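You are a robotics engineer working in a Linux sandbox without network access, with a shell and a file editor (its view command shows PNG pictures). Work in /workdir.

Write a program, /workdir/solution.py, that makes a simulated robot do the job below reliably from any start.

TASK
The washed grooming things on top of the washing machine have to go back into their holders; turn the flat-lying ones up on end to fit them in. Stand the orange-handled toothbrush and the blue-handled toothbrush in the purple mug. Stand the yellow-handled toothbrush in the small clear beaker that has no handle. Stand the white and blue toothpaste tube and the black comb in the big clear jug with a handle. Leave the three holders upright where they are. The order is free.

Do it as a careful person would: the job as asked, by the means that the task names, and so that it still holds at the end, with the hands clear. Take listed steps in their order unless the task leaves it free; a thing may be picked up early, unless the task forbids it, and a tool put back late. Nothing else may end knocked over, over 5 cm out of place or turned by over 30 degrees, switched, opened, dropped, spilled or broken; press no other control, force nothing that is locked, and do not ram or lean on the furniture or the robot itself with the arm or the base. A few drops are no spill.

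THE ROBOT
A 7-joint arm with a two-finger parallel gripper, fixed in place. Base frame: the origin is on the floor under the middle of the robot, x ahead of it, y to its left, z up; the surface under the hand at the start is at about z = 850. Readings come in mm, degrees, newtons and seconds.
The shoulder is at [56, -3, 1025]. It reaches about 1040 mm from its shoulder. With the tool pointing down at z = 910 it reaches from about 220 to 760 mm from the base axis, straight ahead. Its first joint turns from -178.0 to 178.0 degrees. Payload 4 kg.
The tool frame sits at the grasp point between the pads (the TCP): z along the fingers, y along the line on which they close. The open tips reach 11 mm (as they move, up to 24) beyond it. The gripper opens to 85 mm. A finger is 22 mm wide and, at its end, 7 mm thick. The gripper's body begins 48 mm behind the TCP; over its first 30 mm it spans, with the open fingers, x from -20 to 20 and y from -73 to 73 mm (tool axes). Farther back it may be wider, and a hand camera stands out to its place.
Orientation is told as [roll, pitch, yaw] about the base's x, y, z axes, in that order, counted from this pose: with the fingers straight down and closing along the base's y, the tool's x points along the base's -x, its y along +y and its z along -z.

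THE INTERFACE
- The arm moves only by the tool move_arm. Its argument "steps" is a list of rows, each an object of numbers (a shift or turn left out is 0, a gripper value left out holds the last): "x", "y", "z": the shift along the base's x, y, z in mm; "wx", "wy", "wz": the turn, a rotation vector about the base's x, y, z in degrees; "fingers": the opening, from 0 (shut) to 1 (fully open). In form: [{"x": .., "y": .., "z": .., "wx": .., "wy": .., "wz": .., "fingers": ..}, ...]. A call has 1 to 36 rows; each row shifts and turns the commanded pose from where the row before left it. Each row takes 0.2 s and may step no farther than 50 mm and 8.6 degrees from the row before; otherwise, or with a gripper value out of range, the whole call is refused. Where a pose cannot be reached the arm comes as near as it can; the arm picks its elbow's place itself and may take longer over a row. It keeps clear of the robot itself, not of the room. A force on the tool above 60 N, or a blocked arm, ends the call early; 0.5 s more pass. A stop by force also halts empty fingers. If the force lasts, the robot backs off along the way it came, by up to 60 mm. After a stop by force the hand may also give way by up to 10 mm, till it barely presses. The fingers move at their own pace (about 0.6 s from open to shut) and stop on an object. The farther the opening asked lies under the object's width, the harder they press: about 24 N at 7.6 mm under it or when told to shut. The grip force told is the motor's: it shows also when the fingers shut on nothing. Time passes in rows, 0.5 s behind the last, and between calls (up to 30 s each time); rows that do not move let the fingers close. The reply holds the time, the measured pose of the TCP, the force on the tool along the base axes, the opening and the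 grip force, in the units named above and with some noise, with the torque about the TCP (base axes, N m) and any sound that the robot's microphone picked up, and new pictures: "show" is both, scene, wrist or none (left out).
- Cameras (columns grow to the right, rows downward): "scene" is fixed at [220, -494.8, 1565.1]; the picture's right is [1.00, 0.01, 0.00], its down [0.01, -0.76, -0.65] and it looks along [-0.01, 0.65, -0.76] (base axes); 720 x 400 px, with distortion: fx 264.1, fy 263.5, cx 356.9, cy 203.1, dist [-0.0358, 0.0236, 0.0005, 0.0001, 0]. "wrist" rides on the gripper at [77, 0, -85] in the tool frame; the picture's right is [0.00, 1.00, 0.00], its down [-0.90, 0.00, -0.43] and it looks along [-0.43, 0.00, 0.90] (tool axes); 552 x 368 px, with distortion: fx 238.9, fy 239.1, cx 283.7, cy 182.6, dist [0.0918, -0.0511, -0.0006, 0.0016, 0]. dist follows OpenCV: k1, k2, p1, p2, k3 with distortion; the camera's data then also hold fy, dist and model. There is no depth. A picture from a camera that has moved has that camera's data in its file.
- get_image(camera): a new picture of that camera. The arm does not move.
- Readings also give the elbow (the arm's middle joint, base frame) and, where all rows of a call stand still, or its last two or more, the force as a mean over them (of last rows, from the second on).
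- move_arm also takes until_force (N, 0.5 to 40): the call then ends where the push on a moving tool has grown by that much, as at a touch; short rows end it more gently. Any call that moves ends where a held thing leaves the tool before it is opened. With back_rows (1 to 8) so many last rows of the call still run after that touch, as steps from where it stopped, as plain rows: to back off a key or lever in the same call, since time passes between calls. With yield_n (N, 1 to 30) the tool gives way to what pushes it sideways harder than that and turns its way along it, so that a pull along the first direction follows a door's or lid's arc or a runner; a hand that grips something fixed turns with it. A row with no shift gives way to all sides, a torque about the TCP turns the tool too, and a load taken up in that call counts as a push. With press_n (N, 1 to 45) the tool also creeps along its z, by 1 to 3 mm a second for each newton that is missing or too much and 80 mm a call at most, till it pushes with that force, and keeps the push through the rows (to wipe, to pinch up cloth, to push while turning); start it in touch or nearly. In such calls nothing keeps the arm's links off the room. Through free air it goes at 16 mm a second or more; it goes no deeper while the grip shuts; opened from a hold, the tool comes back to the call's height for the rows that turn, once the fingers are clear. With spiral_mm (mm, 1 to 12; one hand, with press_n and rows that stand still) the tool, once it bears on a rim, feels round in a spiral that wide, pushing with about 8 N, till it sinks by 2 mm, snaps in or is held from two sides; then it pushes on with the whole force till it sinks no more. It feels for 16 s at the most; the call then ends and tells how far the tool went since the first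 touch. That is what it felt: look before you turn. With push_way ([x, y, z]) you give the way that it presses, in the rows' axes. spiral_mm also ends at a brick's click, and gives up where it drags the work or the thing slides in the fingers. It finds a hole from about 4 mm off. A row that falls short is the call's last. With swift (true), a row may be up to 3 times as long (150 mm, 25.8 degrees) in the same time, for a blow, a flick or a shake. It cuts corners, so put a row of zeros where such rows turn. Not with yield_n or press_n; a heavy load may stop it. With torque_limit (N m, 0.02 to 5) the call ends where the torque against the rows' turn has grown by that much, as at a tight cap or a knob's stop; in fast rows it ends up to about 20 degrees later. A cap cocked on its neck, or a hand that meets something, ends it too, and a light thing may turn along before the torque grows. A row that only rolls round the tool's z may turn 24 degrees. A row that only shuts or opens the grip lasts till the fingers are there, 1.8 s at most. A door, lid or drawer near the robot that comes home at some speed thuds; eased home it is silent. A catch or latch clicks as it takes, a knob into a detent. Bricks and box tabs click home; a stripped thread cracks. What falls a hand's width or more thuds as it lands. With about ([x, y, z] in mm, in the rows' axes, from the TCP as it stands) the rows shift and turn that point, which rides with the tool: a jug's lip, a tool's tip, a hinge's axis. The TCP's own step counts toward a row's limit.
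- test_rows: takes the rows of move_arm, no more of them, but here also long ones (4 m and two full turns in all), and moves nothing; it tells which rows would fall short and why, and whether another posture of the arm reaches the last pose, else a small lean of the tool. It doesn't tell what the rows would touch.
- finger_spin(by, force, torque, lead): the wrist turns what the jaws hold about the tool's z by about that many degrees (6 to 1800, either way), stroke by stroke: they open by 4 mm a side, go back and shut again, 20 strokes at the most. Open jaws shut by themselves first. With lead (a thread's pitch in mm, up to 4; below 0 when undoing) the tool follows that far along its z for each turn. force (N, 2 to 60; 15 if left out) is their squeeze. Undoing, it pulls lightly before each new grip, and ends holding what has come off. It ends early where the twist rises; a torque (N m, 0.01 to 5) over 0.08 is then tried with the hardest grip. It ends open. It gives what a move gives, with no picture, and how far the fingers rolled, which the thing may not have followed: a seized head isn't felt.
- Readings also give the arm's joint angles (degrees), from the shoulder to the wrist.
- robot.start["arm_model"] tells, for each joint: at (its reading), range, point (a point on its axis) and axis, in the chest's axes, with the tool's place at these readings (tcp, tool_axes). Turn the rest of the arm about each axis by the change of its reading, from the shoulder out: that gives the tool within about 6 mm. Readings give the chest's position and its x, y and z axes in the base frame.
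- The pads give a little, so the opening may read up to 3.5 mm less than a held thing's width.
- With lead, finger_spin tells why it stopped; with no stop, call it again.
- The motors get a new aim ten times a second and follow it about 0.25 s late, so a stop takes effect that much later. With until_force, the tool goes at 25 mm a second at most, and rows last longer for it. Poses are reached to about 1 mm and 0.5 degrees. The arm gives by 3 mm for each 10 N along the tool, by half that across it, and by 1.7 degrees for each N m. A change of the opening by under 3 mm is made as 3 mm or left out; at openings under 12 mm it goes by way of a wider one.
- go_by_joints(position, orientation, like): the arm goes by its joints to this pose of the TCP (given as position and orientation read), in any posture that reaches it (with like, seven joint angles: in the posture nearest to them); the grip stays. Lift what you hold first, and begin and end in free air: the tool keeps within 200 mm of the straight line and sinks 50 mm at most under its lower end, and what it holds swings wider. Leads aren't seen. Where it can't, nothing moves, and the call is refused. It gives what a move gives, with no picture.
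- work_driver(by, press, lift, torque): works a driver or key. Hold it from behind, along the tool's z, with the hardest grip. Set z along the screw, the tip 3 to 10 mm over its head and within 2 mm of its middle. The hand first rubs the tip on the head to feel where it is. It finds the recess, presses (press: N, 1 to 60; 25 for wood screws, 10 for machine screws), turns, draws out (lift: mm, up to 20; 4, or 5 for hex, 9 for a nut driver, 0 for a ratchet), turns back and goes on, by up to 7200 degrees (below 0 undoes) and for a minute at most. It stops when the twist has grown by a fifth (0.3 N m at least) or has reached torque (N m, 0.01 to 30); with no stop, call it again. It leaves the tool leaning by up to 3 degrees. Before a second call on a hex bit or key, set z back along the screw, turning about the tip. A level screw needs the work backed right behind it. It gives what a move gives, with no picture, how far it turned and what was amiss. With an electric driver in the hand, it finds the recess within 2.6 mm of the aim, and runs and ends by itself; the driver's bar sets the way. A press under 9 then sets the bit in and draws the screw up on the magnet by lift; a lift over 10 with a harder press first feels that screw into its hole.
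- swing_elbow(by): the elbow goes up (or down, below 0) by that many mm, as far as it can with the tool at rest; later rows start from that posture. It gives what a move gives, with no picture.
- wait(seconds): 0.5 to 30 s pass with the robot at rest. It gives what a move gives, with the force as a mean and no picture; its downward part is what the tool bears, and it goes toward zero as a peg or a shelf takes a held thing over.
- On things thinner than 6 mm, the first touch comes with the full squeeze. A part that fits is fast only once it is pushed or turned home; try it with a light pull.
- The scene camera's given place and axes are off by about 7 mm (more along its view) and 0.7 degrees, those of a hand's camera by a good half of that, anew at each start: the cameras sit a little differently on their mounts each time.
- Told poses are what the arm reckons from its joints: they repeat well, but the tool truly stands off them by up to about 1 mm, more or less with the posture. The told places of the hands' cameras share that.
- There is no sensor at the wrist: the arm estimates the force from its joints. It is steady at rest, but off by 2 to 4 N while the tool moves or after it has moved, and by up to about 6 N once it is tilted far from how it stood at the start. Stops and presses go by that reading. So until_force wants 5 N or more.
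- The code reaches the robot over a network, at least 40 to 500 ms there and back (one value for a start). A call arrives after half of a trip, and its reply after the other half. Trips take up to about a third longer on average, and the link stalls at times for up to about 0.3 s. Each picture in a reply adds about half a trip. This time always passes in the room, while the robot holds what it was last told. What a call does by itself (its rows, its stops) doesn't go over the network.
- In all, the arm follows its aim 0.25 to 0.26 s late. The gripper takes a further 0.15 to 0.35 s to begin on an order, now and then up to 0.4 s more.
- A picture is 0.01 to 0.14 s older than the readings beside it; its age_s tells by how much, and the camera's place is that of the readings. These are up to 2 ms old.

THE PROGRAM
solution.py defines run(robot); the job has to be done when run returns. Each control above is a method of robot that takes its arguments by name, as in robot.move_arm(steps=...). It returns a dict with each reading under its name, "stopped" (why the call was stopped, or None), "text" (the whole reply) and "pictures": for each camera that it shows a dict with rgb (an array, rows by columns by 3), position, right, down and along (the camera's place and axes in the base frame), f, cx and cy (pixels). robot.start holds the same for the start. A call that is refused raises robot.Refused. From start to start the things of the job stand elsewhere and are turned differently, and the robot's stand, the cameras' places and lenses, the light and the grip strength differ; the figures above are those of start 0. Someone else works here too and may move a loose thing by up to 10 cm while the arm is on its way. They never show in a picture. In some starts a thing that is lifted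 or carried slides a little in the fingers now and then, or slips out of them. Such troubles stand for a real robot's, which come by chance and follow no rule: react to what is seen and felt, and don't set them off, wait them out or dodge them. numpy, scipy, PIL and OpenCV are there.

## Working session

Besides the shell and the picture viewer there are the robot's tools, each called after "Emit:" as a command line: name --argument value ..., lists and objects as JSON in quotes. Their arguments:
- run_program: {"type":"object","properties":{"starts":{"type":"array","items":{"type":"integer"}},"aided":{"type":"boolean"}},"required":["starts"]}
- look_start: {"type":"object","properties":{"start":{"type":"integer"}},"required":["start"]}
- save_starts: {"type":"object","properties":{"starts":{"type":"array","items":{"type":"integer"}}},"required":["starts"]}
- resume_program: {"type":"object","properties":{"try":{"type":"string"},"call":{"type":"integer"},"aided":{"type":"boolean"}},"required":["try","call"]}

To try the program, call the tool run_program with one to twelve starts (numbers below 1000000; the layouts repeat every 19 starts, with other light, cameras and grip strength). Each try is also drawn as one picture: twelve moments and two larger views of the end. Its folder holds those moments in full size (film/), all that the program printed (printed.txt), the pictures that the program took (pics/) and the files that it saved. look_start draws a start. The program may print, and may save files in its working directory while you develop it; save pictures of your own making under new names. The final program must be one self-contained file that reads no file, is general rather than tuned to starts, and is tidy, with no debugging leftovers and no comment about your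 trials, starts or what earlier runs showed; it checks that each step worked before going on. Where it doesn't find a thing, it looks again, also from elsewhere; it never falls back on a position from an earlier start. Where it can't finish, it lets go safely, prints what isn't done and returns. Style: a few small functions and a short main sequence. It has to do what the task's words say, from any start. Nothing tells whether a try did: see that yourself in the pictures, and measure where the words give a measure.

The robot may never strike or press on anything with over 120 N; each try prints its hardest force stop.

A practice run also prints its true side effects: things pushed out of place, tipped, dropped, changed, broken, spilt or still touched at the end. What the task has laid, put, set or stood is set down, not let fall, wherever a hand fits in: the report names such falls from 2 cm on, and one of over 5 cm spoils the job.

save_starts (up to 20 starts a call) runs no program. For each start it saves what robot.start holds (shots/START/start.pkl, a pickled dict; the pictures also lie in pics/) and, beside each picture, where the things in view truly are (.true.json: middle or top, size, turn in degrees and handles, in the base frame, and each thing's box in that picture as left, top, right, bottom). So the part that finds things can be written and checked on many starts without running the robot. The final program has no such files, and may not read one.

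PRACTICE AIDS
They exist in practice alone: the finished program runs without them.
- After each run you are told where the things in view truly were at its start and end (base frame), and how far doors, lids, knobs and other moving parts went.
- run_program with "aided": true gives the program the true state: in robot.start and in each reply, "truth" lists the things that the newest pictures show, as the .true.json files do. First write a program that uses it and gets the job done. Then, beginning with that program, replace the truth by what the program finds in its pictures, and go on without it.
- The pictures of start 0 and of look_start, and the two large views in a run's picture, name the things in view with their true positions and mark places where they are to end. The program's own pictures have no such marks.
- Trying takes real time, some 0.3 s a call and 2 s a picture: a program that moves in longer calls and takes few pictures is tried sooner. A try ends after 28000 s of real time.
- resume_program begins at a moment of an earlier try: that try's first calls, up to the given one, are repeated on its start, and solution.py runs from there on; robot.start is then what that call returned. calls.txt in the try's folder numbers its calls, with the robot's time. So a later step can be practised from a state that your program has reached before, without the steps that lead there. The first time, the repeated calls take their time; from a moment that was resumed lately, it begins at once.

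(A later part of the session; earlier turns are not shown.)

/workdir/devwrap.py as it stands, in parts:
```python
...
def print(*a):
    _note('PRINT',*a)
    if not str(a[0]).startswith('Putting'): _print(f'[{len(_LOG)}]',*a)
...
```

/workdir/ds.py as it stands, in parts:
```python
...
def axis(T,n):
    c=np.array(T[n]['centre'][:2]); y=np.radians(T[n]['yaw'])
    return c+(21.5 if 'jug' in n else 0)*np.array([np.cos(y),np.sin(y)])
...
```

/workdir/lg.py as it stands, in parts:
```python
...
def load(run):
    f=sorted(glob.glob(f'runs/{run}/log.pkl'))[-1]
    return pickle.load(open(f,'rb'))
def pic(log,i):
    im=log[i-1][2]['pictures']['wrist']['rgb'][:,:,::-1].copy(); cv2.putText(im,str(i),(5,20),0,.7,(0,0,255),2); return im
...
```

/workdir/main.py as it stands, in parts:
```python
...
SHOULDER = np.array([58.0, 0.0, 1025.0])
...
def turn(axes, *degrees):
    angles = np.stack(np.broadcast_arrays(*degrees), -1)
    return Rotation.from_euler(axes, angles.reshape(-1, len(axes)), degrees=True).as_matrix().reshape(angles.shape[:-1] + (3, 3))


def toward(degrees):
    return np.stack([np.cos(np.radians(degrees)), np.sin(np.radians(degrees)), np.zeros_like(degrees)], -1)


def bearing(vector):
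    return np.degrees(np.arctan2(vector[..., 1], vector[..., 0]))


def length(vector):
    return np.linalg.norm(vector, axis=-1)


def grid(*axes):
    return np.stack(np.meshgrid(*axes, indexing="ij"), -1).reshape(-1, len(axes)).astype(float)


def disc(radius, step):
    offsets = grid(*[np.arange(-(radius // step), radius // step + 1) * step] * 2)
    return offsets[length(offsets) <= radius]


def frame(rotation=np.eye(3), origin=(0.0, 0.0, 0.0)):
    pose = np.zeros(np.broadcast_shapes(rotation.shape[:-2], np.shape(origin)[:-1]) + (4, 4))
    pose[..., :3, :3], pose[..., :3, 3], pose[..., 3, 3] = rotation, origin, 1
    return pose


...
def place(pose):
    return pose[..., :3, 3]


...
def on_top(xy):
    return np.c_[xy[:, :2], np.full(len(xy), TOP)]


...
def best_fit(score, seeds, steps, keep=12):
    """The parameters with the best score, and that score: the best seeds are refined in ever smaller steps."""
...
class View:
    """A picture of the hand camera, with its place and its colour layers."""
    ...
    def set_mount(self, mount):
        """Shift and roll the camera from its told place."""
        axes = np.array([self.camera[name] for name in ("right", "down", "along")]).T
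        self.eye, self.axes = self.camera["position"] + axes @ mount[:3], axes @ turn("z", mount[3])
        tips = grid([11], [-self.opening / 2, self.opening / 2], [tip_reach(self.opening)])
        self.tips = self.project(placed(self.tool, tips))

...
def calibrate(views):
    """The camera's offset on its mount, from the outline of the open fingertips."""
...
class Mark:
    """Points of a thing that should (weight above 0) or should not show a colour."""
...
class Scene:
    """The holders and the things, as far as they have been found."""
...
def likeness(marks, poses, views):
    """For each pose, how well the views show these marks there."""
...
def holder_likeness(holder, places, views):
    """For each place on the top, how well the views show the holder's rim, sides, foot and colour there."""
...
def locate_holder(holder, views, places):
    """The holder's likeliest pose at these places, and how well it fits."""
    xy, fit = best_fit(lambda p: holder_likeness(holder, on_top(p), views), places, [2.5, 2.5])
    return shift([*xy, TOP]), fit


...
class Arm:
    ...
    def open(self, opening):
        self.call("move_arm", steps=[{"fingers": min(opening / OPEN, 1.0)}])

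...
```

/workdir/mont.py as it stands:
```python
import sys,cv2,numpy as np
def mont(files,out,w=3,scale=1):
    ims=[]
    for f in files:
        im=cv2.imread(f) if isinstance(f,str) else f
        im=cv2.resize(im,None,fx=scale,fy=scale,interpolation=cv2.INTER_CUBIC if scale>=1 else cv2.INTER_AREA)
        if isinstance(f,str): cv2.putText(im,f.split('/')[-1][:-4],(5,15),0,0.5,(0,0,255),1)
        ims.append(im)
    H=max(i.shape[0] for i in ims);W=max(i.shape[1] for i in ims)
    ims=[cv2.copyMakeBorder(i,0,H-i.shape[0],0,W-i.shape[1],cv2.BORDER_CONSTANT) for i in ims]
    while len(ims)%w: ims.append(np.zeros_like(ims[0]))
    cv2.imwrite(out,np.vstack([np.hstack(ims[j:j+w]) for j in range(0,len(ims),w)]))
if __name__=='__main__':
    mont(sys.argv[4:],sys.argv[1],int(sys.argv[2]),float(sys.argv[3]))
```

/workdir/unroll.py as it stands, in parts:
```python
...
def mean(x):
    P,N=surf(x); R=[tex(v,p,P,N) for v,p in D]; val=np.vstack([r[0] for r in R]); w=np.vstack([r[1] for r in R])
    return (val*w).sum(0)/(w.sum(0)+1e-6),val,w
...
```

```bash
cd /workdir && cat ds.py; echo ------; cat ortho.py; echo ------; cat tr.py; echo -----; cat sl.py; echo ----; cat t2.py; echo ----; cat lg.py; ls runs; ls shots
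```

```text
import pickle,glob,numpy as np,cv2
from scipy.spatial.transform import Rotation as Rot
R0=np.diag([-1.,1,-1])
def load(s):
    f=sorted(glob.glob(f'runs/00[34]_start{s}/log.pkl'))[-1]
    st,log=pickle.load(open(f,'rb'))
    T={}
    for t in st['truth']+[t for _,r in log for t in r['truth']]:
        if t['name']=='toothbrush':
            T.setdefault('brushes',[])
            if t['centre'] not in T['brushes']: T['brushes'].append(t['centre'])
        else: T[t['name']]=t
    return st,log,T
def toolpose(r): return np.array(r['position']),Rot.from_euler('xyz',r['orientation'],degrees=True).as_matrix()@R0
def K(p): return np.array([[p['f'],0,p['cx']],[0,p['fy'],p['cy']],[0,0,1]])
def Rc(p): return np.array([p['right'],p['down'],p['along']]).T
def views(s,mod=None):
    import per
    per=mod or per
    st,log,T=load(s)
    V=[per.View(r) for _,r in log]
    m=per.calibrate(V[:4])
    for v,(t,_) in zip(V,log): v.set_mount(m); v.tag=t
    return V,T,m
def axis(T,n):
    c=np.array(T[n]['centre'][:2]); y=np.radians(T[n]['yaw'])
    return c+(21.5 if 'jug' in n else 0)*np.array([np.cos(y),np.sin(y)])
np.set_printoptions(suppress=True,precision=2,linewidth=160)
------
from main import *
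import lg,ds
from mont import mont
ims=[]
for s in (0,3,9):
    st,log,T=ds.load(s)
    V=[View(r,np.zeros(4)) for _,r in log]; m=calibrate(V[:4]); [v.set_mount(m) for v in V]
    a=0 if s==0 else 45.
    br=min(T['brushes'],key=lambda c:c[1] if s else c[0]); R=turn('z',a); o=np.array([*br[:2],0])-R@[421,-221,0]
    P=grid(np.arange(1000,250,-1.5),np.arange(400,-400,-1.5)); W=on_top(P)@R.T+o
    acc=[]
    for v in V:
        px=v.project(W); ok=v.shows(px); g=v.read('grey',px); g[~ok]=np.nan; acc.append(g)
    g=np.nan_to_num(np.nanmedian(acc,0)).reshape(500,-1); im=cv2.cvtColor(np.clip(g*200,0,255).astype(np.uint8),cv2.COLOR_GRAY2BGR)
    for x in range(300,1000,100): cv2.putText(im,f'- {x}',(0,int((1000-x)/1.5)+4),0,.4,(0,0,255))
    for y in range(-300,400,100): cv2.putText(im,f'|{y}',(int((400-y)/1.5)-1,495),0,.4,(0,0,255))
    ims.append(im); print(s,o,bearing(np.array(st['position'])))
mont(ims,'v/m.png',3,1)
------
"""tr.py RUN [a b]: calls, estimates and changes of the truth"""
import lg,sys,re,numpy as np
run=sys.argv[1]; a,b=(int(sys.argv[2]),int(sys.argv[3])) if len(sys.argv)>3 else (0,9999)
mode=sys.argv[4] if len(sys.argv)>4 else 'all'
st,log,est=lg.load(run)
SH={'toothbrush':'br','purple tooth mug':'mug','mint paste tube':'tube','measuring jug':'jug','comb':'comb','rinsing beaker':'beak','hair wax jar':'wax'}
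lines={}
for l in open(f'runs/{run}/dbg.txt'):
    m=re.match(r'\[(\d+) \d+s\]\s+(.*)',l)
    if m:
        t=m[2].replace('move_arm','mv').replace('toothbrush','').replace('toothpaste ','').replace('locate_','').replace(': the force on the tool changed by as much','')
        t=re.sub(r' +',' ',re.sub(r'\(\d+\.\ds\)','',t))
        if mode=='est' and re.match(r'mv|go_by',t) and 'stopped' not in t: continue
        if mode!='j': t=re.sub(r'j \[.*?\] ','',t)
        lines.setdefault(int(m[1]),[]).append(t[:170])
seen=set()
for i,r in enumerate([st]+[l[2] for l in log]):
    out=[]
    for t in r.get('truth',[]):
        if t['name'] in SH:
            k=(t['name'],*t['centre'],t['tilt'])
            if not any(q[0]==k[0] and max(abs(x-y) for x,y in zip(q[1:],k[1:]))<2 for q in seen):
                seen.add(k); out.append(f"{SH[t['name']]} {[int(x) for x in t['centre']]} y{t['yaw']:.0f} t{t['tilt']}")
    if a<=i<=b:
        for l in lines.get(i,[]): print(i,l)
        if out: print(i,'    TRUE','; '.join(out))
-----
"""per carry: the true pose of the held thing in the tool frame over time"""
import lg,sys,numpy as np
from main import tool_pose,place,length,stance
N=('toothbrush','comb','mint paste tube')
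for run in sys.argv[1:]:
    st,log,est=lg.load(run); holding=False; out=[]
    for i,(n,k,r) in enumerate(log):
        f=k.get('steps',[{}])[0].get('fingers')
        if f==0 and r['width']>2: holding=True; t0=r['time_s']; ref=None; name=None; w0=r['width']; line=''
        elif holding and (f is not None or r['width']<1): 
            holding=False; out.append(f"{name} w{w0:.0f} {r['time_s']-t0:.0f}s{line}"+(f' LOST@{i+1}' if r['width']<1 else ''))
        if holding:
            P=tool_pose(r); c=[(length(place(P)-t['centre']),t) for t in r['truth'] if t['name'] in N and (name is None or t['name']==name)]
            if c:
                d,t=min(c,key=lambda x:x[0]); name=t['name']; q=(np.array(t['centre'])-place(P))@P[:3,:3]
                if ref is None: ref=q
                if length(q-ref)>2.5: line+=f" [{i+1} +{r['time_s']-t0:.1f}s d{(q-ref).round().astype(int).tolist()} w{r['width']}]"; ref=q
    print(run,'; '.join(out))
----
from main import *
import ds,time,sys
np.set_printoptions(suppress=True,precision=1)
for s in map(int,sys.argv[1:]):
    st,log,T=ds.load(s)
    V=[View(r,np.zeros(4)) for _,r in log]; m=calibrate(V[:4]); [v.set_mount(m) for v in V]
    br=np.array(T['brushes']); sc=Scene(640*toward(0. if s==0 else 42.))
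    for h,n in zip(sc.holders,('purple tooth mug','measuring jug','rinsing beaker')):
        h.pose=frame(turn('z',T[n]['yaw']+180.),[*ds.axis(T,n),TOP])
    out=[]
    for th in sorted(sc.things,key=lambda t:-t.least_fit):
        pl=sc.free_places()
        th.pose,f=locate_loose(th,V[:4],pl); out.append(round(f,2))
    e=place(th.pose)[:2]-T['mint paste tube']['centre'][:2]
    pl=pl[length(pl-T['mint paste tube']['centre'][:2])>90]
    p,f=locate_loose(th,V[:4],pl)
    print(s,np.array(out).round(2).tolist(),'tube err',e,'false',place(p),upright(p),round(f,2),flush=True)
----
import pickle,glob,sys,numpy as np,cv2
from mont import mont
def load(run):
    f=sorted(glob.glob(f'runs/{run}/log.pkl'))[-1]
    return pickle.load(open(f,'rb'))
def pic(log,i):
    im=log[i-1][2]['pictures']['wrist']['rgb'][:,:,::-1].copy(); cv2.putText(im,str(i),(5,20),0,.7,(0,0,255),2); return im
if __name__=='__main__':
    st,log,est=load(sys.argv[1])
    idx=[int(a) for a in sys.argv[4:]] or [i+1 for i,l in enumerate(log) if l[2].get('pictures')]
    mont([pic(log,i) for i in idx],'v/m.png',int(sys.argv[2]),float(sys.argv[3]))
002_start0
003_start0
003_start1
003_start2
003_start3
003_start4
003_start5
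003_start6
003_start7
003_start8
003_start9
004_start10
004_start11
004_start12
004_start13
004_start14
004_start15
004_start16
004_start17
004_start18
005_start0
006_start0
007_start0
007_start1
008_start0
008_start1
009_start2
009_start3
009_start4
009_start5
009_start6
009_start7
0
1
10
11
12
13
14
15
16
17
18
2
3
4
5
6
7
8
9
```

View /workdir/start0/pics/000_scene.png

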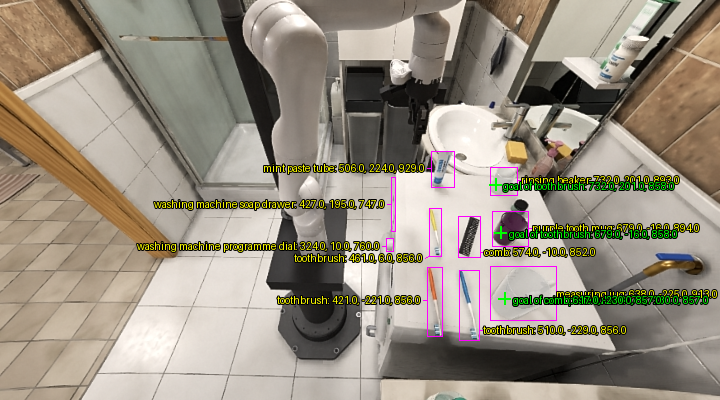

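```bash
cd /workdir && cp main.py main_v2.py && cat > tt.py <<'E'
import lg,sys,numpy as np
from mont import mont
ims=[]
for run in sys.argv[1:]:
    st,log,est=lg.load(run)
    idx=[i+1 for i,l in enumerate(log) if l[2].get('pictures')][:3]
    ims+=[lg.pic(log,i) for i in idx]
mont(ims,'v/m.png',3,0.8)
E
python3 tt.py 008_start0 009_start6 009_start4 009_start2; python3 - <<'E'
import pickle,numpy as np
from main import *
for s in range(19):
    st=pickle.load(open(f'/workdir/shots/{s}/start.pkl','rb'))
    p=np.array(st['position']); c=st['pictures']['scene']
    print(s,p.round(),round(float(bearing(p))),st['orientation'],np.round(c['position']),np.round(c['along'],2))
E
```

```text
0 [ 360.  110. 1166.] 17 [0.0, -0.1, -0.1] [ 220. -495. 1565.] [-0.01  0.65 -0.76]
1 [ 339.  162. 1219.] 26 [0.0, 0.0, 0.1] [ 220.  646. 1564.] [-0.01 -0.43 -0.9 ]
2 [ 108.  360. 1200.] 73 [0.0, 0.0, 0.0] [ 399.  497. 1564.] [-0.15 -0.33 -0.93]
3 [ 248.  283. 1211.] 49 [0.0, 0.0, 0.0] [  55.  647. 1565.] [ 0.59 -0.35 -0.73]
4 [ 232.  296. 1208.] 52 [0.0, 0.0, 0.0] [ 399.  646. 1564.] [-0.1  -0.43 -0.9 ]
5 [ 356.  239. 1166.] 34 [0.0, 0.0, 0.0] [  52.  644. 1406.] [ 0.19 -0.72 -0.67]
6 [ 375.  -36. 1166.] -5 [0.0, -0.1, 0.0] [ 220.  496. 1564.] [ 0.06 -0.54 -0.84]
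7 [ 223.  303. 1166.] 54 [0.1, 0.0, 0.1] [ 402.  498. 1564.] [ 0.19 -0.21 -0.96]
8 [ 339.  164. 1166.] 26 [0.1, 0.0, -0.1] [  56.  501. 1406.] [ 0.78  0.16 -0.6 ]
9 [ 366.   84. 1166.] 13 [0.0, 0.0, 0.0] [ 400.  646. 1564.] [ 0.01 -0.53 -0.85]
10 [ 179.  331. 1213.] 62 [0.0, 0.0, 0.0] [ 224.  648. 1564.] [ 0.49 -0.25 -0.84]
11 [ 420.  185. 1213.] 24 [-0.1, 0.0, 0.0] [ 225. -495. 1407.] [ 0.58  0.66 -0.48]
12 [ 391.  241. 1166.] 32 [0.0, 0.0, 0.0] [  55.  647. 1566.] [ 0.6  -0.36 -0.71]
13 [ 342.  291. 1216.] 40 [0.0, 0.0, 0.0] [ 226. -647. 1567.] [ 0.73  0.39 -0.56]
14 [ 397.  231. 1166.] 30 [0.0, 0.0, 0.1] [  56. -648. 1406.] [ 0.74  0.29 -0.6 ]
15 [ 361.  107. 1219.] 16 [0.0, 0.0, 0.1] [ 220.  496. 1564.] [ 0.03 -0.44 -0.9 ]
16 [ 340.  258. 1166.] 37 [0.0, 0.0, 0.1] [ 403. -494. 1407.] [ 0.32  0.79 -0.52]
17 [ 370.  -69. 1210.] -11 [0.0, 0.0, 0.0] [  57.  650. 1567.] [ 0.86  0.01 -0.51]
18 [ 370.  225. 1166.] 31 [0.0, 0.0, 0.1] [  52. -493. 1408.] [ 0.22  0.91 -0.36]
```

View /workdir/v/m.png

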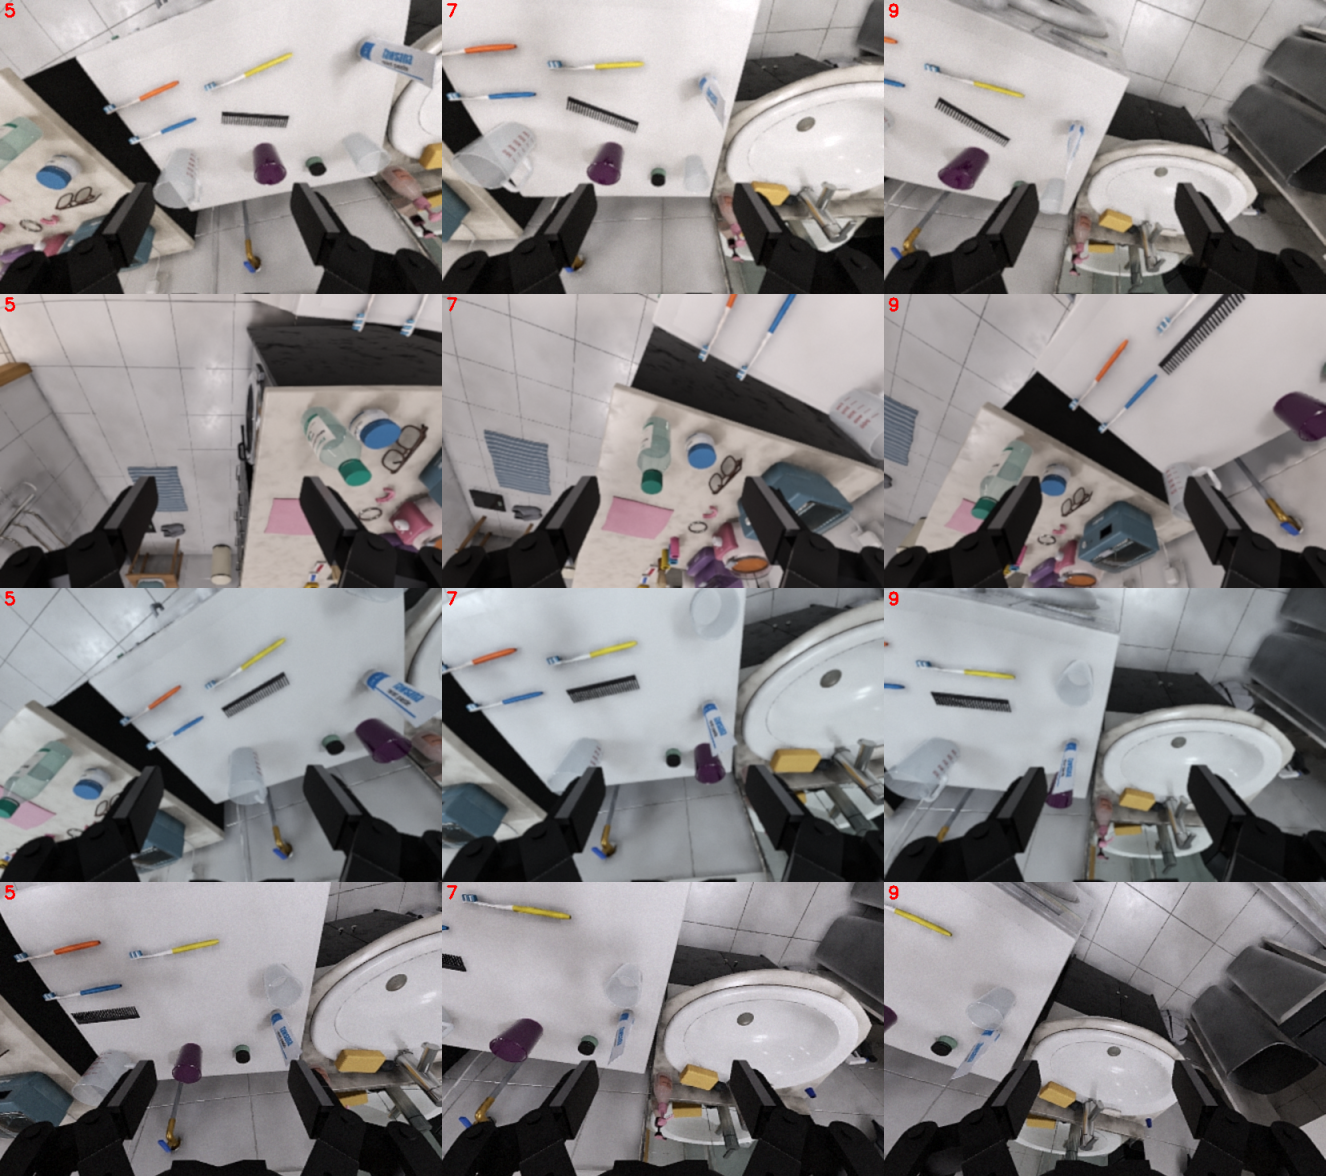

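```bash
cd /workdir && cat > t6.py <<'E'
from main import *
import ds,lg,time,sys
np.set_printoptions(suppress=True,precision=1)
WASHER=np.array([535.,596.])
def locate_top(views):
    def side(angle, margin):
        across, along = np.roll(WASHER, angle // 90) / 2
        return grid([across + margin], np.linspace(-0.92, 0.92, 14) * along, [0]) @ turn("z", angle).T
    marks=[Mark("light", weight, side(angle, -15*weight)) for angle in range(0,360,90) for weight in (1,-1)]
    def poses(p): return frame(turn("z",p[:,2]),on_top(p))
    places=disc(800,20); places=places[(length(places)>450)&(places[:,0]>-200)]
    seeds=np.vstack([np.c_[places,bearing(places)+skew] for skew in range(-20,21,4)])
    p,fit=best_fit(lambda p: likeness(marks,poses(p),views),seeds,[8,8,2])
    return p,fit
def truth(br,s):
    br=np.array(br)[:,:2]
    d=[[length(a-b) for b in br] for a in br]; d=np.array(d)
    y=np.argmax(d.sum(1)); rest=[i for i in range(3) if i!=y]; o=min(rest,key=lambda i:d[y,i])
    a=bearing(br[y]-br[o])-bearing(np.array([40.,227]))
    return np.r_[br[o]+(turn('z',a)@[600-421,-20+221,0])[:2],a-5]
if __name__=='__main__':
  for s in range(19):
    st,log,T=ds.load(s)
    V=[View(r,np.zeros(4)) for _,r in log[:4]]; m=calibrate(V[:4]); [v.set_mount(m) for v in V]
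    t=time.time(); p,f=locate_top(V); tr=truth(T['brushes'],s)
    print(s,p,tr,p-tr,round(f,2),round(time.time()-t,1),flush=True)
  for run in ['008_start0','008_start1']+[f'009_start{s}' for s in range(2,8)]:
    st,log,est=lg.load(run); s=int(run.split('start')[1])
    V=[View(l[2],np.zeros(4)) for l in log if l[2].get('pictures')][:3]; m=calibrate(V); [v.set_mount(m) for v in V]
    p,f=locate_top(V); tr=truth(ds.load(s)[2]['brushes'],s)
    print(run,p,p-tr,round(f,2),flush=True)
E
python3 t6.py
```

```text
0 [595.8 -20.   -7.2] [600. -20.  -5.] [-4.2  0.  -2.2] 1.79 1.6
1 [468.1 379.2  38.1] [472.8 374.7  40.1] [-4.8  4.5 -2. ] 1.58 1.7
2 [435.9 350.3  39. ] [437.8 339.7  40.1] [-1.9 10.7 -1.1] 1.61 1.3
3 [473.3 315.7  39.5] [473.8 303.7  39.9] [-0.5 12.  -0.4] 1.61 1.7
4 [501.8 341.6  40.7] [508.8 339.7  39.9] [-7.   1.9  0.8] 1.54 1.3
5 [436.1 352.7  39.9] [437.8 339.7  40.1] [-1.7 13.  -0.2] 1.71 1.5
6 [435.  346.   38.1] [437.8 339.7  40.1] [-2.8  6.3 -2.1] 1.48 1.4
7 [441.3 341.   39.8] [437.8 339.7  40.1] [ 3.4  1.3 -0.4] 1.65 1.5
8 [437.8 347.3  39.3] [437.8 339.7  40.1] [-0.   7.7 -0.8] 1.7 1.6
9 [402.2 380.7  39.3] [402.8 374.7  39.9] [-0.6  6.  -0.6] 1.75 1.5
10 [438.5 336.5  39.6] [437.8 339.7  40.1] [ 0.7 -3.2 -0.5] 1.83 1.6
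11 [472.4 381.2  38.7] [472.8 374.7  40.1] [-0.4  6.6 -1.5] 1.58 1.4
12 [468.9 383.   38.3] [472.8 374.7  40.1] [-3.9  8.3 -1.8] 1.7 1.5
13 [403.1 381.1  40. ] [402.8 374.7  39.9] [0.3 6.4 0.1] 1.66 1.6
14 [470.1 303.5  39.7] [472.8 303.7  40.1] [-2.8 -0.2 -0.4] 1.58 1.3
15 [431.  332.3  40.9] [437.8 339.7  40.1] [-6.9 -7.4  0.8] 1.81 1.3
16 [391.6 372.   40.1] [402.8 374.7  39.9] [-11.2  -2.7   0.2] 1.57 1.7
17 [468.  311.2  39. ] [472.8 303.7  40.1] [-4.8  7.5 -1.2] 1.52 1.4
18 [497.5 332.7  40.1] [508.8 339.7  39.9] [-11.3  -7.1   0.2] 1.66 1.6
008_start0 [593.1 -17.1  -6.2] [-6.9  2.9 -1.2] 1.71
008_start1 [464.6 371.2  41.4] [-8.3 -3.5  1.3] 1.65
009_start2 [443.1 339.3  40.1] [ 5.3 -0.4 -0.1] 1.78
009_start3 [463.3 310.   38.6] [-10.5   6.3  -1.3] 1.62
009_start4 [500.6 342.3  41.1] [-8.2  2.6  1.1] 1.61
009_start5 [440.3 345.3  38.9] [ 2.4  5.6 -1.2] 1.76
009_start6 [589.3 470.6  43.3] [151.4 130.9   3.2] 1.02
009_start7 [430.5 337.4  40.4] [-7.3 -2.2  0.3] 1.63
```

```bash
cd /workdir && python3 sl.py 006_start0 007_start0 007_start1 008_start0 008_start1 009_start2 009_start3 009_start4 009_start5 009_start6 009_start7 2>&1 | cut -c1-900; python3 - <<'E'
import ds,numpy as np
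from main import *
for s in range(19):
    st,log,T=ds.load(s); t=T['mint paste tube']; c=np.array(t['centre'])
    print(s,c.round(),'r',round(float(length(c[:2]))),'crimp vs radial',round(float((t['yaw']-bearing(c-SHOULDER)+90)%180-90)), 'jug r',round(float(length(ds.axis(T,'measuring jug')))),'dist',round(float(length(ds.axis(T,'measuring jug')-c[:2]))), t.get('size'))
E
```

```text
006_start0 mint paste tube w13 22s; toothbrush w6 22s [91 +11.8s d[3, 0, 2] w6.0]; toothbrush w10 22s; toothbrush w10 22s [143 +9.0s d[-1, 0, 3] w9.5]
007_start0 
007_start1 
008_start0 mint paste tube w13 15s [45 +1.9s d[21, -2, 13] w6.5]; mint paste tube w13 5s LOST@92; comb w33 22s; toothbrush w6 22s; toothbrush w6 24s; toothbrush w6 23s
008_start1 mint paste tube w40 21s; comb w33 43s; toothbrush w6 28s; toothbrush w6 21s; toothbrush w6 20s [168 +7.4s d[-1, 0, 3] w6.0]
009_start2 mint paste tube w12 20s; comb w33 38s; toothbrush w6 19s; toothbrush w6 20s; toothbrush w6 19s
009_start3 mint paste tube w12 21s; comb w33 38s; toothbrush w6 20s; toothbrush w6 19s; toothbrush w6 19s
009_start4 mint paste tube w12 20s; comb w33 92s [76 +15.6s d[-3, 0, 4] w32.8] [78 +20.0s d[-3, 0, 4] w32.8] [84 +29.4s d[-2, 0, 1] w32.8] [88 +36.2s d[-2, 0, 2] w32.8] [95 +62.6s d[-3, 1, 3] w32.8] [102 +90.4s d[-13, 0, 8] w32.8] LOST@103; None w6 21s; None w6 21s; None w6 85s; None w6 20s
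009_start5 mint paste tube w13 28s; comb w33 39s; toothbrush w6 20s; toothbrush w6 19s; toothbrush w6 18s
009_start6 mint paste tube w12 5s LOST@44; comb w33 85s [105 +6.4s d[-5, -1, 5] w32.6] [115 +26.7s d[2, 0, 2] w32.6] [136 +70.4s d[-2, 0, 2] w32.6] [139 +79.0s d[-2, 1, 2] w32.6] [140 +83.4s d[10, 0, -9] w32.6]; comb w33 20s; toothbrush w6 20s; toothbrush w6 22s [253 +8.4s d[-1, 0, 3] w6.1]; toothbrush w6 64s [304 +55.2s d[0, 0, 3] w6.1]
009_start7 mint paste tube w39 20s; comb w33 79s; comb w33 31s; toothbrush w6 19s; toothbrush w6 20s; toothbrush w6 19s
0 [506. 224. 929.] r 553 crimp vs radial -23 jug r 658 dist 467 [48.0, 35.0, 158.0]
1 [477. 692. 929.] r 840 crimp vs radial 64 jug r 766 dist 470 [48.0, 35.0, 158.0]
2 [325. 542. 929.] r 632 crimp vs radial -58 jug r 754 dist 483 [48.0, 35.0, 158.0]
3 [425. 514. 929.] r 667 crimp vs radial -87 jug r 691 dist 417 [48.0, 35.0, 158.0]
4 [366. 533. 929.] r 647 crimp vs radial -80 jug r 729 dist 349 [48.0, 35.0, 158.0]
5 [553. 521. 929.] r 760 crimp vs radial 14 jug r 700 dist 167 [48.0, 35.0, 158.0]
6 [288. 533. 929.] r 606 crimp vs radial 52 jug r 805 dist 538 [48.0, 35.0, 158.0]
7 [220. 451. 929.] r 502 crimp vs radial -11 jug r 663 dist 436 [48.0, 35.0, 158.0]
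8 [565. 533. 929.] r 777 crimp vs radial -43 jug r 687 dist 190 [48.0, 35.0, 158.0]
9 [286. 490. 929.] r 567 crimp vs radial -47 jug r 683 dist 318 [48.0, 35.0, 158.0]
10 [607. 464. 929.] r 764 crimp vs radial -31 jug r 656 dist 205 [48.0, 35.0, 158.0]
11 [307. 580. 929.] r 656 crimp vs radial -39 jug r 767 dist 490 [48.0, 35.0, 158.0]
12 [536. 665. 929.] r 854 crimp vs radial 25 jug r 758 dist 326 [48.0, 35.0, 158.0]
13 [424. 673. 929.] r 795 crimp vs radial 37 jug r 723 dist 339 [48.0, 35.0, 158.0]
14 [448. 627. 929.] r 771 crimp vs radial -48 jug r 661 dist 484 [48.0, 35.0, 158.0]
15 [355. 598. 929.] r 695 crimp vs radial -55 jug r 718 dist 450 [48.0, 35.0, 158.0]
16 [195. 549. 929.] r 583 crimp vs radial -23 jug r 732 dist 491 [48.0, 35.0, 158.0]
17 [379. 551. 929.] r 669 crimp vs radial -10 jug r 675 dist 454 [48.0, 35.0, 158.0]
18 [437. 545. 929.] r 699 crimp vs radial 82 jug r 807 dist 378 [48.0, 35.0, 158.0]
```

```bash
cd /workdir && cat > mv.py <<'E'
"""changes of the truth of things far from the hand"""
import lg,sys,numpy as np
from main import tool_pose,place,length
for run in sys.argv[1:]:
    st,log,est=lg.load(run); last={}; out=[]
    br=[]
    for i,r in enumerate([st]+[l[2] for l in log]):
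        for t in r.get('truth',[]):
            c=np.array(t['centre']); n=t['name']
            if n=='toothbrush':
                if abs(c[2]-856)<4 and not any(length(c-b)<6 for b in br):
                    br.append(c)
                    if len(br)>3: out.append(f'{i} new lying brush {c}')
                continue
            if n in last and length(c-last[n])>6 and abs(c[2]-last[n][2])<4 and c[2]<950: out.append(f'{i} {n} {last[n]}->{c}')
            last[n]=c
    print(run,out)
E
python3 mv.py 006_start0 008_start0 008_start1 009_start{2,3,4,5,6,7}; python3 tr.py 009_start3 60 105 est; python3 tr.py 009_start6 36 47
```

```text
006_start0 []
008_start0 []
008_start1 []
009_start2 ['82 comb [705. 238. 934.]->[705. 244. 933.]']
009_start3 []
009_start4 ['103 mint paste tube [654. 330. 933.]->[650. 322. 934.]', '104 mint paste tube [650. 322. 934.]->[655. 334. 933.]']
009_start5 ['90 measuring jug [618. 349. 913.]->[612. 345. 913.]']
009_start6 ['202 comb [782. 265. 934.]->[790. 264. 933.]']
009_start7 ['171 comb [595. 259. 934.]->[602. 257. 933.]']
63 loose comb <[532.3 248.9 852.5] z-az 135 lean 90 x-az -45> 0.69 
63 plan_grip comb hand [ 431.4 349.8 876.1 -225. 40. ] held [ 94.1 0. 109.7] open 54 
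65 loose comb <[419.8 361.9 852.5] z-az -45 lean 90 x-az 135> 0.71 
65 plan_grip comb hand [ 432.1 349.7 876.1 -225. 40. ] held [ 94.1 0. 109.7] open 54 
68 mv 12 t 170.6 [ 431.8 349.9 872.4 -224.6 39.9] F [1.0, 0.1, 2.2] w 54.0 stopped in row 12 as was asked; the commanded pose now lies on the row's line, as far along as the
71     TRUE comb [475, 305, 892] y-46 t0
72 held comb <[ 94.7 -0.6 110.2] z-az 180 lean 130 x-az -0> 0.58 
73     TRUE comb [530, 278, 1089] y20 t40
74     TRUE comb [563, 189, 1110] y137 t65
75 held comb <[ 94.4 3.8 110. ] z-az -178 lean 130 x-az 2> 0.50 
75 holder jug <[668.2 176.1 850. ] z-az 0 lean 0 x-az 0> 0.30 
75 plan_setting comb [-15. -18.6 58.7 6. ] 
76     TRUE comb [621, 161, 1120] y1 t40
77     TRUE comb [661, 166, 1117] y-135 t84
78     TRUE comb [663, 164, 1074] y-132 t84
79 held comb <[ 92.2 1.1 108.1] z-az -179 lean 130 x-az 1> 0.55 
80     TRUE comb [659, 166, 1065] y-130 t84
81     TRUE comb [659, 167, 934] y-135 t84
82     TRUE comb [660, 170, 933] y-127 t81
90 holder jug <[669.7 176.6 850. ] z-az 0 lean 0 x-az 0> 0.54 
90 stowed tube <[683.1 179.4 854. ] z-az -113 lean 2 x-az 56> 0.09 
90 stowed comb <[660.3 162.2 854. ] z-az 72 lean 7 x-az 54> 0.54 
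90 PRINT Putting the blue in the mug.
90 plan_grip blue hand [580.1 80.1 876.4 -45. 10. ] held [114. 0. 40.9] open 32 
94 loose blue <[496.9 163.4 856. ] z-az -45 lean 90 x-az 135> 0.92 
94 plan_grip blue hand [581.2 79. 876.4 -45. 10. ] held [114. -0. 40.9] open 32 
96 loose blue <[496.2 163. 856. ] z-az -45 lean 90 x-az 135> 0.92 
96 plan_grip blue hand [581. 79.1 876.4 -44.7 10. ] held [114. -0. 40.9] open 32 
99 mv 13 t 254.4 [581.9 79.8 874.8 -44.5 10.3] F [0.0, 0.1, 1.7] w 32.0 stopped in row 11 as was asked; the commanded pose now lies on the row's line, as far along as the to
101     TRUE br [560, 95, 856] y-143 t90
102     TRUE br [559, 95, 896] y-143 t90
103 held blue <[114. 0.6 40.9] z-az -180 lean 100 x-az 0> 0.74 
104     TRUE br [446, 327, 1094] y-24 t55
105 held blue <[114.8 -0. 41. ] z-az 180 lean 100 x-az -0> 0.73 
105 holder mug <[560.4 349.7 850. ] z-az 0 lean 0 x-az 0> 1.07 
105 plan_setting blue [ 7.6 8.1 318.2 9. ] 
36 mv 1 t 126.5 [ 297.8 521.7 1046.4 -241.8 -45. ] F [1.1, -1.3, -1.3] w 60.5 
37 mv 1 t 127.5 [ 296.5 522.3 1038.4 -241.8 -45. ] F [1.5, -1.6, -2.1] w 60.2 
38 loose tube <[292.1 532.3 850. ] z-az 0 lean 0 x-az -153> 0.36 
38 plan_grip tube hand [ 295.9 524.8 988.5 -243. -45. ] held [ 91.9 -0. 103.9] open 60 
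39 mv 1 t 131.1 [ 296.2 524.5 1033. -242.8 -45. ] F [0.4, -2.2, -1.5] w 60.2 
40 mv 12 t 134.1 [ 296.2 524.7 988.6 -243.3 -44.8] F [1.6, -2.5, -0.4] w 60.2 
41 mv 1 t 135.8 [ 296.3 524.6 988.4 -243.3 -44.8] F [1.9, -2.1, -0.3] w 12.5 
41     TRUE tube [290, 534, 929] y-60 t2
42 mv 5 t 137.4 [ 296.2 525.2 1029.2 -243.2 -44.9] F [1.6, -1.2, -2.2] w 12.5 
42     TRUE tube [290, 534, 970] y-60 t2
43 held tube <[ 89.1 0.2 101.1] z-az -180 lean 135 x-az 90> 0.31 
44 mv 29 t 140.5 [ 340.7 492.4 1132.6 -248.5 -33.8] F [2.0, -0.3, 0.4] w 0.0 stopped in row 7: the held thing left the tool; the commanded pose is now the measured one 
44 PRINT Setback: it slipped out of the fingers.
44     TRUE tube [68, 546, 655] y-81 t104
45 mv 2 t 141.6 [ 340.5 492.5 1132.9 -248.6 -33.9] F [1.6, -0.4, 0.3] w 0.0 
45     TRUE tube [-261, -145, 45] y-130 t106
46 mv 1 t 143.2 [ 340.5 492.5 1132.9 -248.6 -33.9] F [1.7, -0.4, 0.4] w 85.1 
46     TRUE tube [-295, -124, 12] y149 t95
47 go_by_joints 0 t 155.8 [ 401.9 152.8 1199.9 -19.1 -0. ] F [-0.3, 1.5, 1.1] w 85.1 
```

```bash
cd /workdir && cat t5.py; cat > t7.py <<'E'
from main import *
import ds,lg,sys
np.set_printoptions(suppress=True,precision=1)
NM={'jug':'measuring jug','mug':'purple tooth mug','beaker':'rinsing beaker'}
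rng=np.random.default_rng(0)
for run in sys.argv[1:]:
    st,log,est=lg.load(run); s=int(run.split('start')[1]); T=ds.load(s)[2]
    m=[e[3] for e in est if e[1]=='calibrate'][0]; sc=Scene(np.zeros(3)); H={h.name:h for h in sc.holders}
    held={e[0]:e[2][0] for e in est if e[1]=='locate_held'}; out=[]
    for e in est:
        if e[1]=='locate_holder' and e[0] in held and e[2][0]!='mug':
            h=H[e[2][0]]; v=View(log[e[0]-1][2],m); c=ds.axis(T,NM[h.name])
            p,f=locate_holder(h,[v],c+disc(20,4)); pl=c+disc(110,4); pl=pl[length(pl-c)>25]
            p2,f2=locate_holder(h,[v],pl)
            out.append(f"{e[0]} {h.name[:3]}/{held[e[0]][:4]} {f:.2f} e{length(place(p)[:2]-c):.0f} false {f2:.2f} d{length(place(p2)[:2]-c):.0f}")
    print(run,' | '.join(out))
E
python3 t7.py 008_start0 008_start1 009_start{2,3,4,5,6,7}
```

```text
from main import *
import lg,sys
np.set_printoptions(suppress=True,precision=1)
NM={'comb':'comb','toothpaste tube':'mint paste tube'}
for run in sys.argv[1:]:
    st,log,est=lg.load(run)
    m=[e[3] for e in est if e[1]=='calibrate'][0]
    sc=Scene(640*toward(0.)); T={t.name:t for t in sc.things}; out=[]
    for k,fn,who,r in est:
        if fn=='plan_grip': held=r[1]
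        if fn=='locate_held':
            th=T[who[0]]; v=View(log[k-1][2],m); mid={'comb':80,'toothpaste tube':79}.get(th.name,92)
            h,f=locate_held(th,held,v)
            t=min([t for t in log[k-1][2]['truth'] if t['name']==NM.get(th.name,'toothbrush')],key=lambda t:length(place(v.tool)-t['centre']),default=None)
            e=(placed(v.tool@h,[[0,0,mid]])[0]-t['centre'])@v.tool[:3,:3]
            out.append(f"{k} {th.name[:4]} d{place(h)-place(held)} e{e} {f:.2f}")
    print('\n'.join(out))
008_start0 146 jug/comb 0.41 e1 false 0.36 d50 | 233 bea/yell 0.42 e3 false 0.35 d61
008_start1 44 jug/toot 0.29 e1 false 0.41 d114 | 73 jug/comb 0.34 e20 false 0.33 d31 | 169 bea/yell 0.46 e2 false 0.33 d78
009_start2 44 jug/toot 0.56 e2 false 0.28 d83 | 75 jug/comb 0.40 e3 false 0.32 d80 | 163 bea/yell 0.41 e1 false 0.24 d108
009_start3 44 jug/toot 0.46 e2 false 0.30 d110 | 75 jug/comb 0.30 e1 false 0.39 d45 | 163 bea/yell 0.44 e2 false 0.41 d104
009_start4 44 jug/toot 0.31 e5 false 0.30 d89 | 73 jug/comb 0.32 e18 false 0.40 d69 | 100 jug/comb 0.32 e2 false 0.38 d65 | 262 bea/yell 0.00 e20 false 0.00 d110 | 354 bea/yell 0.33 e5 false 0.34 d102
009_start5 50 jug/toot 0.42 e3 false 0.26 d110 | 79 jug/comb 0.20 e2 false 0.35 d66 | 171 bea/yell 0.37 e4 false 0.37 d99
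009_start6 106 jug/comb 0.40 e3 false 0.27 d79 | 117 jug/comb 0.37 e4 false 0.30 d106 | 128 jug/comb 0.33 e3 false 0.29 d108 | 196 jug/comb 0.44 e3 false 0.27 d43 | 283 bea/yell 0.00 e20 false 0.00 d110
009_start7 48 jug/toot 0.30 e0 false 0.34 d108 | 77 jug/comb 0.32 e18 false 0.39 d111 | 161 jug/comb 0.36 e19 false 0.40 d97 | 252 bea/yell 0.48 e4 false 0.30 d110
```

```bash
cd /workdir && cat > t7.py <<'E'
from main import *
import ds,lg,sys
np.set_printoptions(suppress=True,precision=1)
NM={'jug':'measuring jug','mug':'purple tooth mug','beaker':'rinsing beaker'}
rng=np.random.default_rng(0); F=[]
for run in sys.argv[1:]:
    st,log,est=lg.load(run); s=int(run.split('start')[1]); T=ds.load(s)[2]
    m=[e[3] for e in est if e[1]=='calibrate'][0]; sc=Scene(np.zeros(3)); H={h.name:h for h in sc.holders}
    held={e[0]:e[2][0] for e in est if e[1]=='locate_held'}; out=[]; known={}
    for e in est:
        if e[1]=='locate_holder' and e[0] not in held: known[e[2][0]]=place(e[3][0])[:2]
        if e[1]=='locate_holder' and e[0] in held and e[2][0]!='mug':
            h=H[e[2][0]]; v=View(log[e[0]-1][2],m); c=known[h.name]
            if length(c-ds.axis(T,NM[h.name]))>12: continue
            f=holder_likeness(h,on_top(c+disc(4,2)),[v]).max()
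            fs=np.array([holder_likeness(h,on_top(c+rng.uniform(15,100)*toward(rng.uniform(0,360))[:2]+disc(4,2)),[v]).max() for _ in range(100)]); F+=list(fs)
            out.append(f"{e[0]} {h.name[:3]}/{held[e[0]][:4]} {f:.2f} e{length(c-ds.axis(T,NM[h.name])):.0f}")
    print(run,' | '.join(out))
F=np.array(F); print([(t,(F>t).mean().round(3)) for t in (.1,.15,.175,.2,.25,.3)])
E
python3 t7.py 008_start0 008_start1 009_start{2,3,4,5,6,7}; python3 lg.py 009_start7 2 1.2 77 161 48 252
```

```text
008_start0 146 jug/comb 0.35 e2 | 233 bea/yell 0.40 e3
008_start1 44 jug/toot 0.25 e1 | 73 jug/comb 0.23 e0 | 169 bea/yell 0.45 e1
009_start2 44 jug/toot 0.53 e2 | 75 jug/comb 0.34 e2 | 163 bea/yell 0.38 e1
009_start3 44 jug/toot 0.42 e2 | 75 jug/comb 0.24 e2 | 163 bea/yell 0.43 e2
009_start4 44 jug/toot 0.27 e6 | 73 jug/comb 0.05 e7 | 100 jug/comb 0.23 e6 | 354 bea/yell 0.33 e2
009_start5 50 jug/toot 0.38 e2 | 79 jug/comb 0.19 e2 | 171 bea/yell 0.28 e3
009_start6 106 jug/comb 0.35 e4 | 117 jug/comb 0.34 e4 | 128 jug/comb 0.31 e4 | 196 jug/comb 0.42 e4
009_start7 48 jug/toot 0.21 e4 | 77 jug/comb 0.23 e4 | 161 jug/comb 0.21 e4 | 252 bea/yell 0.45 e2
[(0.1, np.float64(0.332)), (0.15, np.float64(0.145)), (0.175, np.float64(0.089)), (0.2, np.float64(0.052)), (0.25, np.float64(0.018)), (0.3, np.float64(0.006))]
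```

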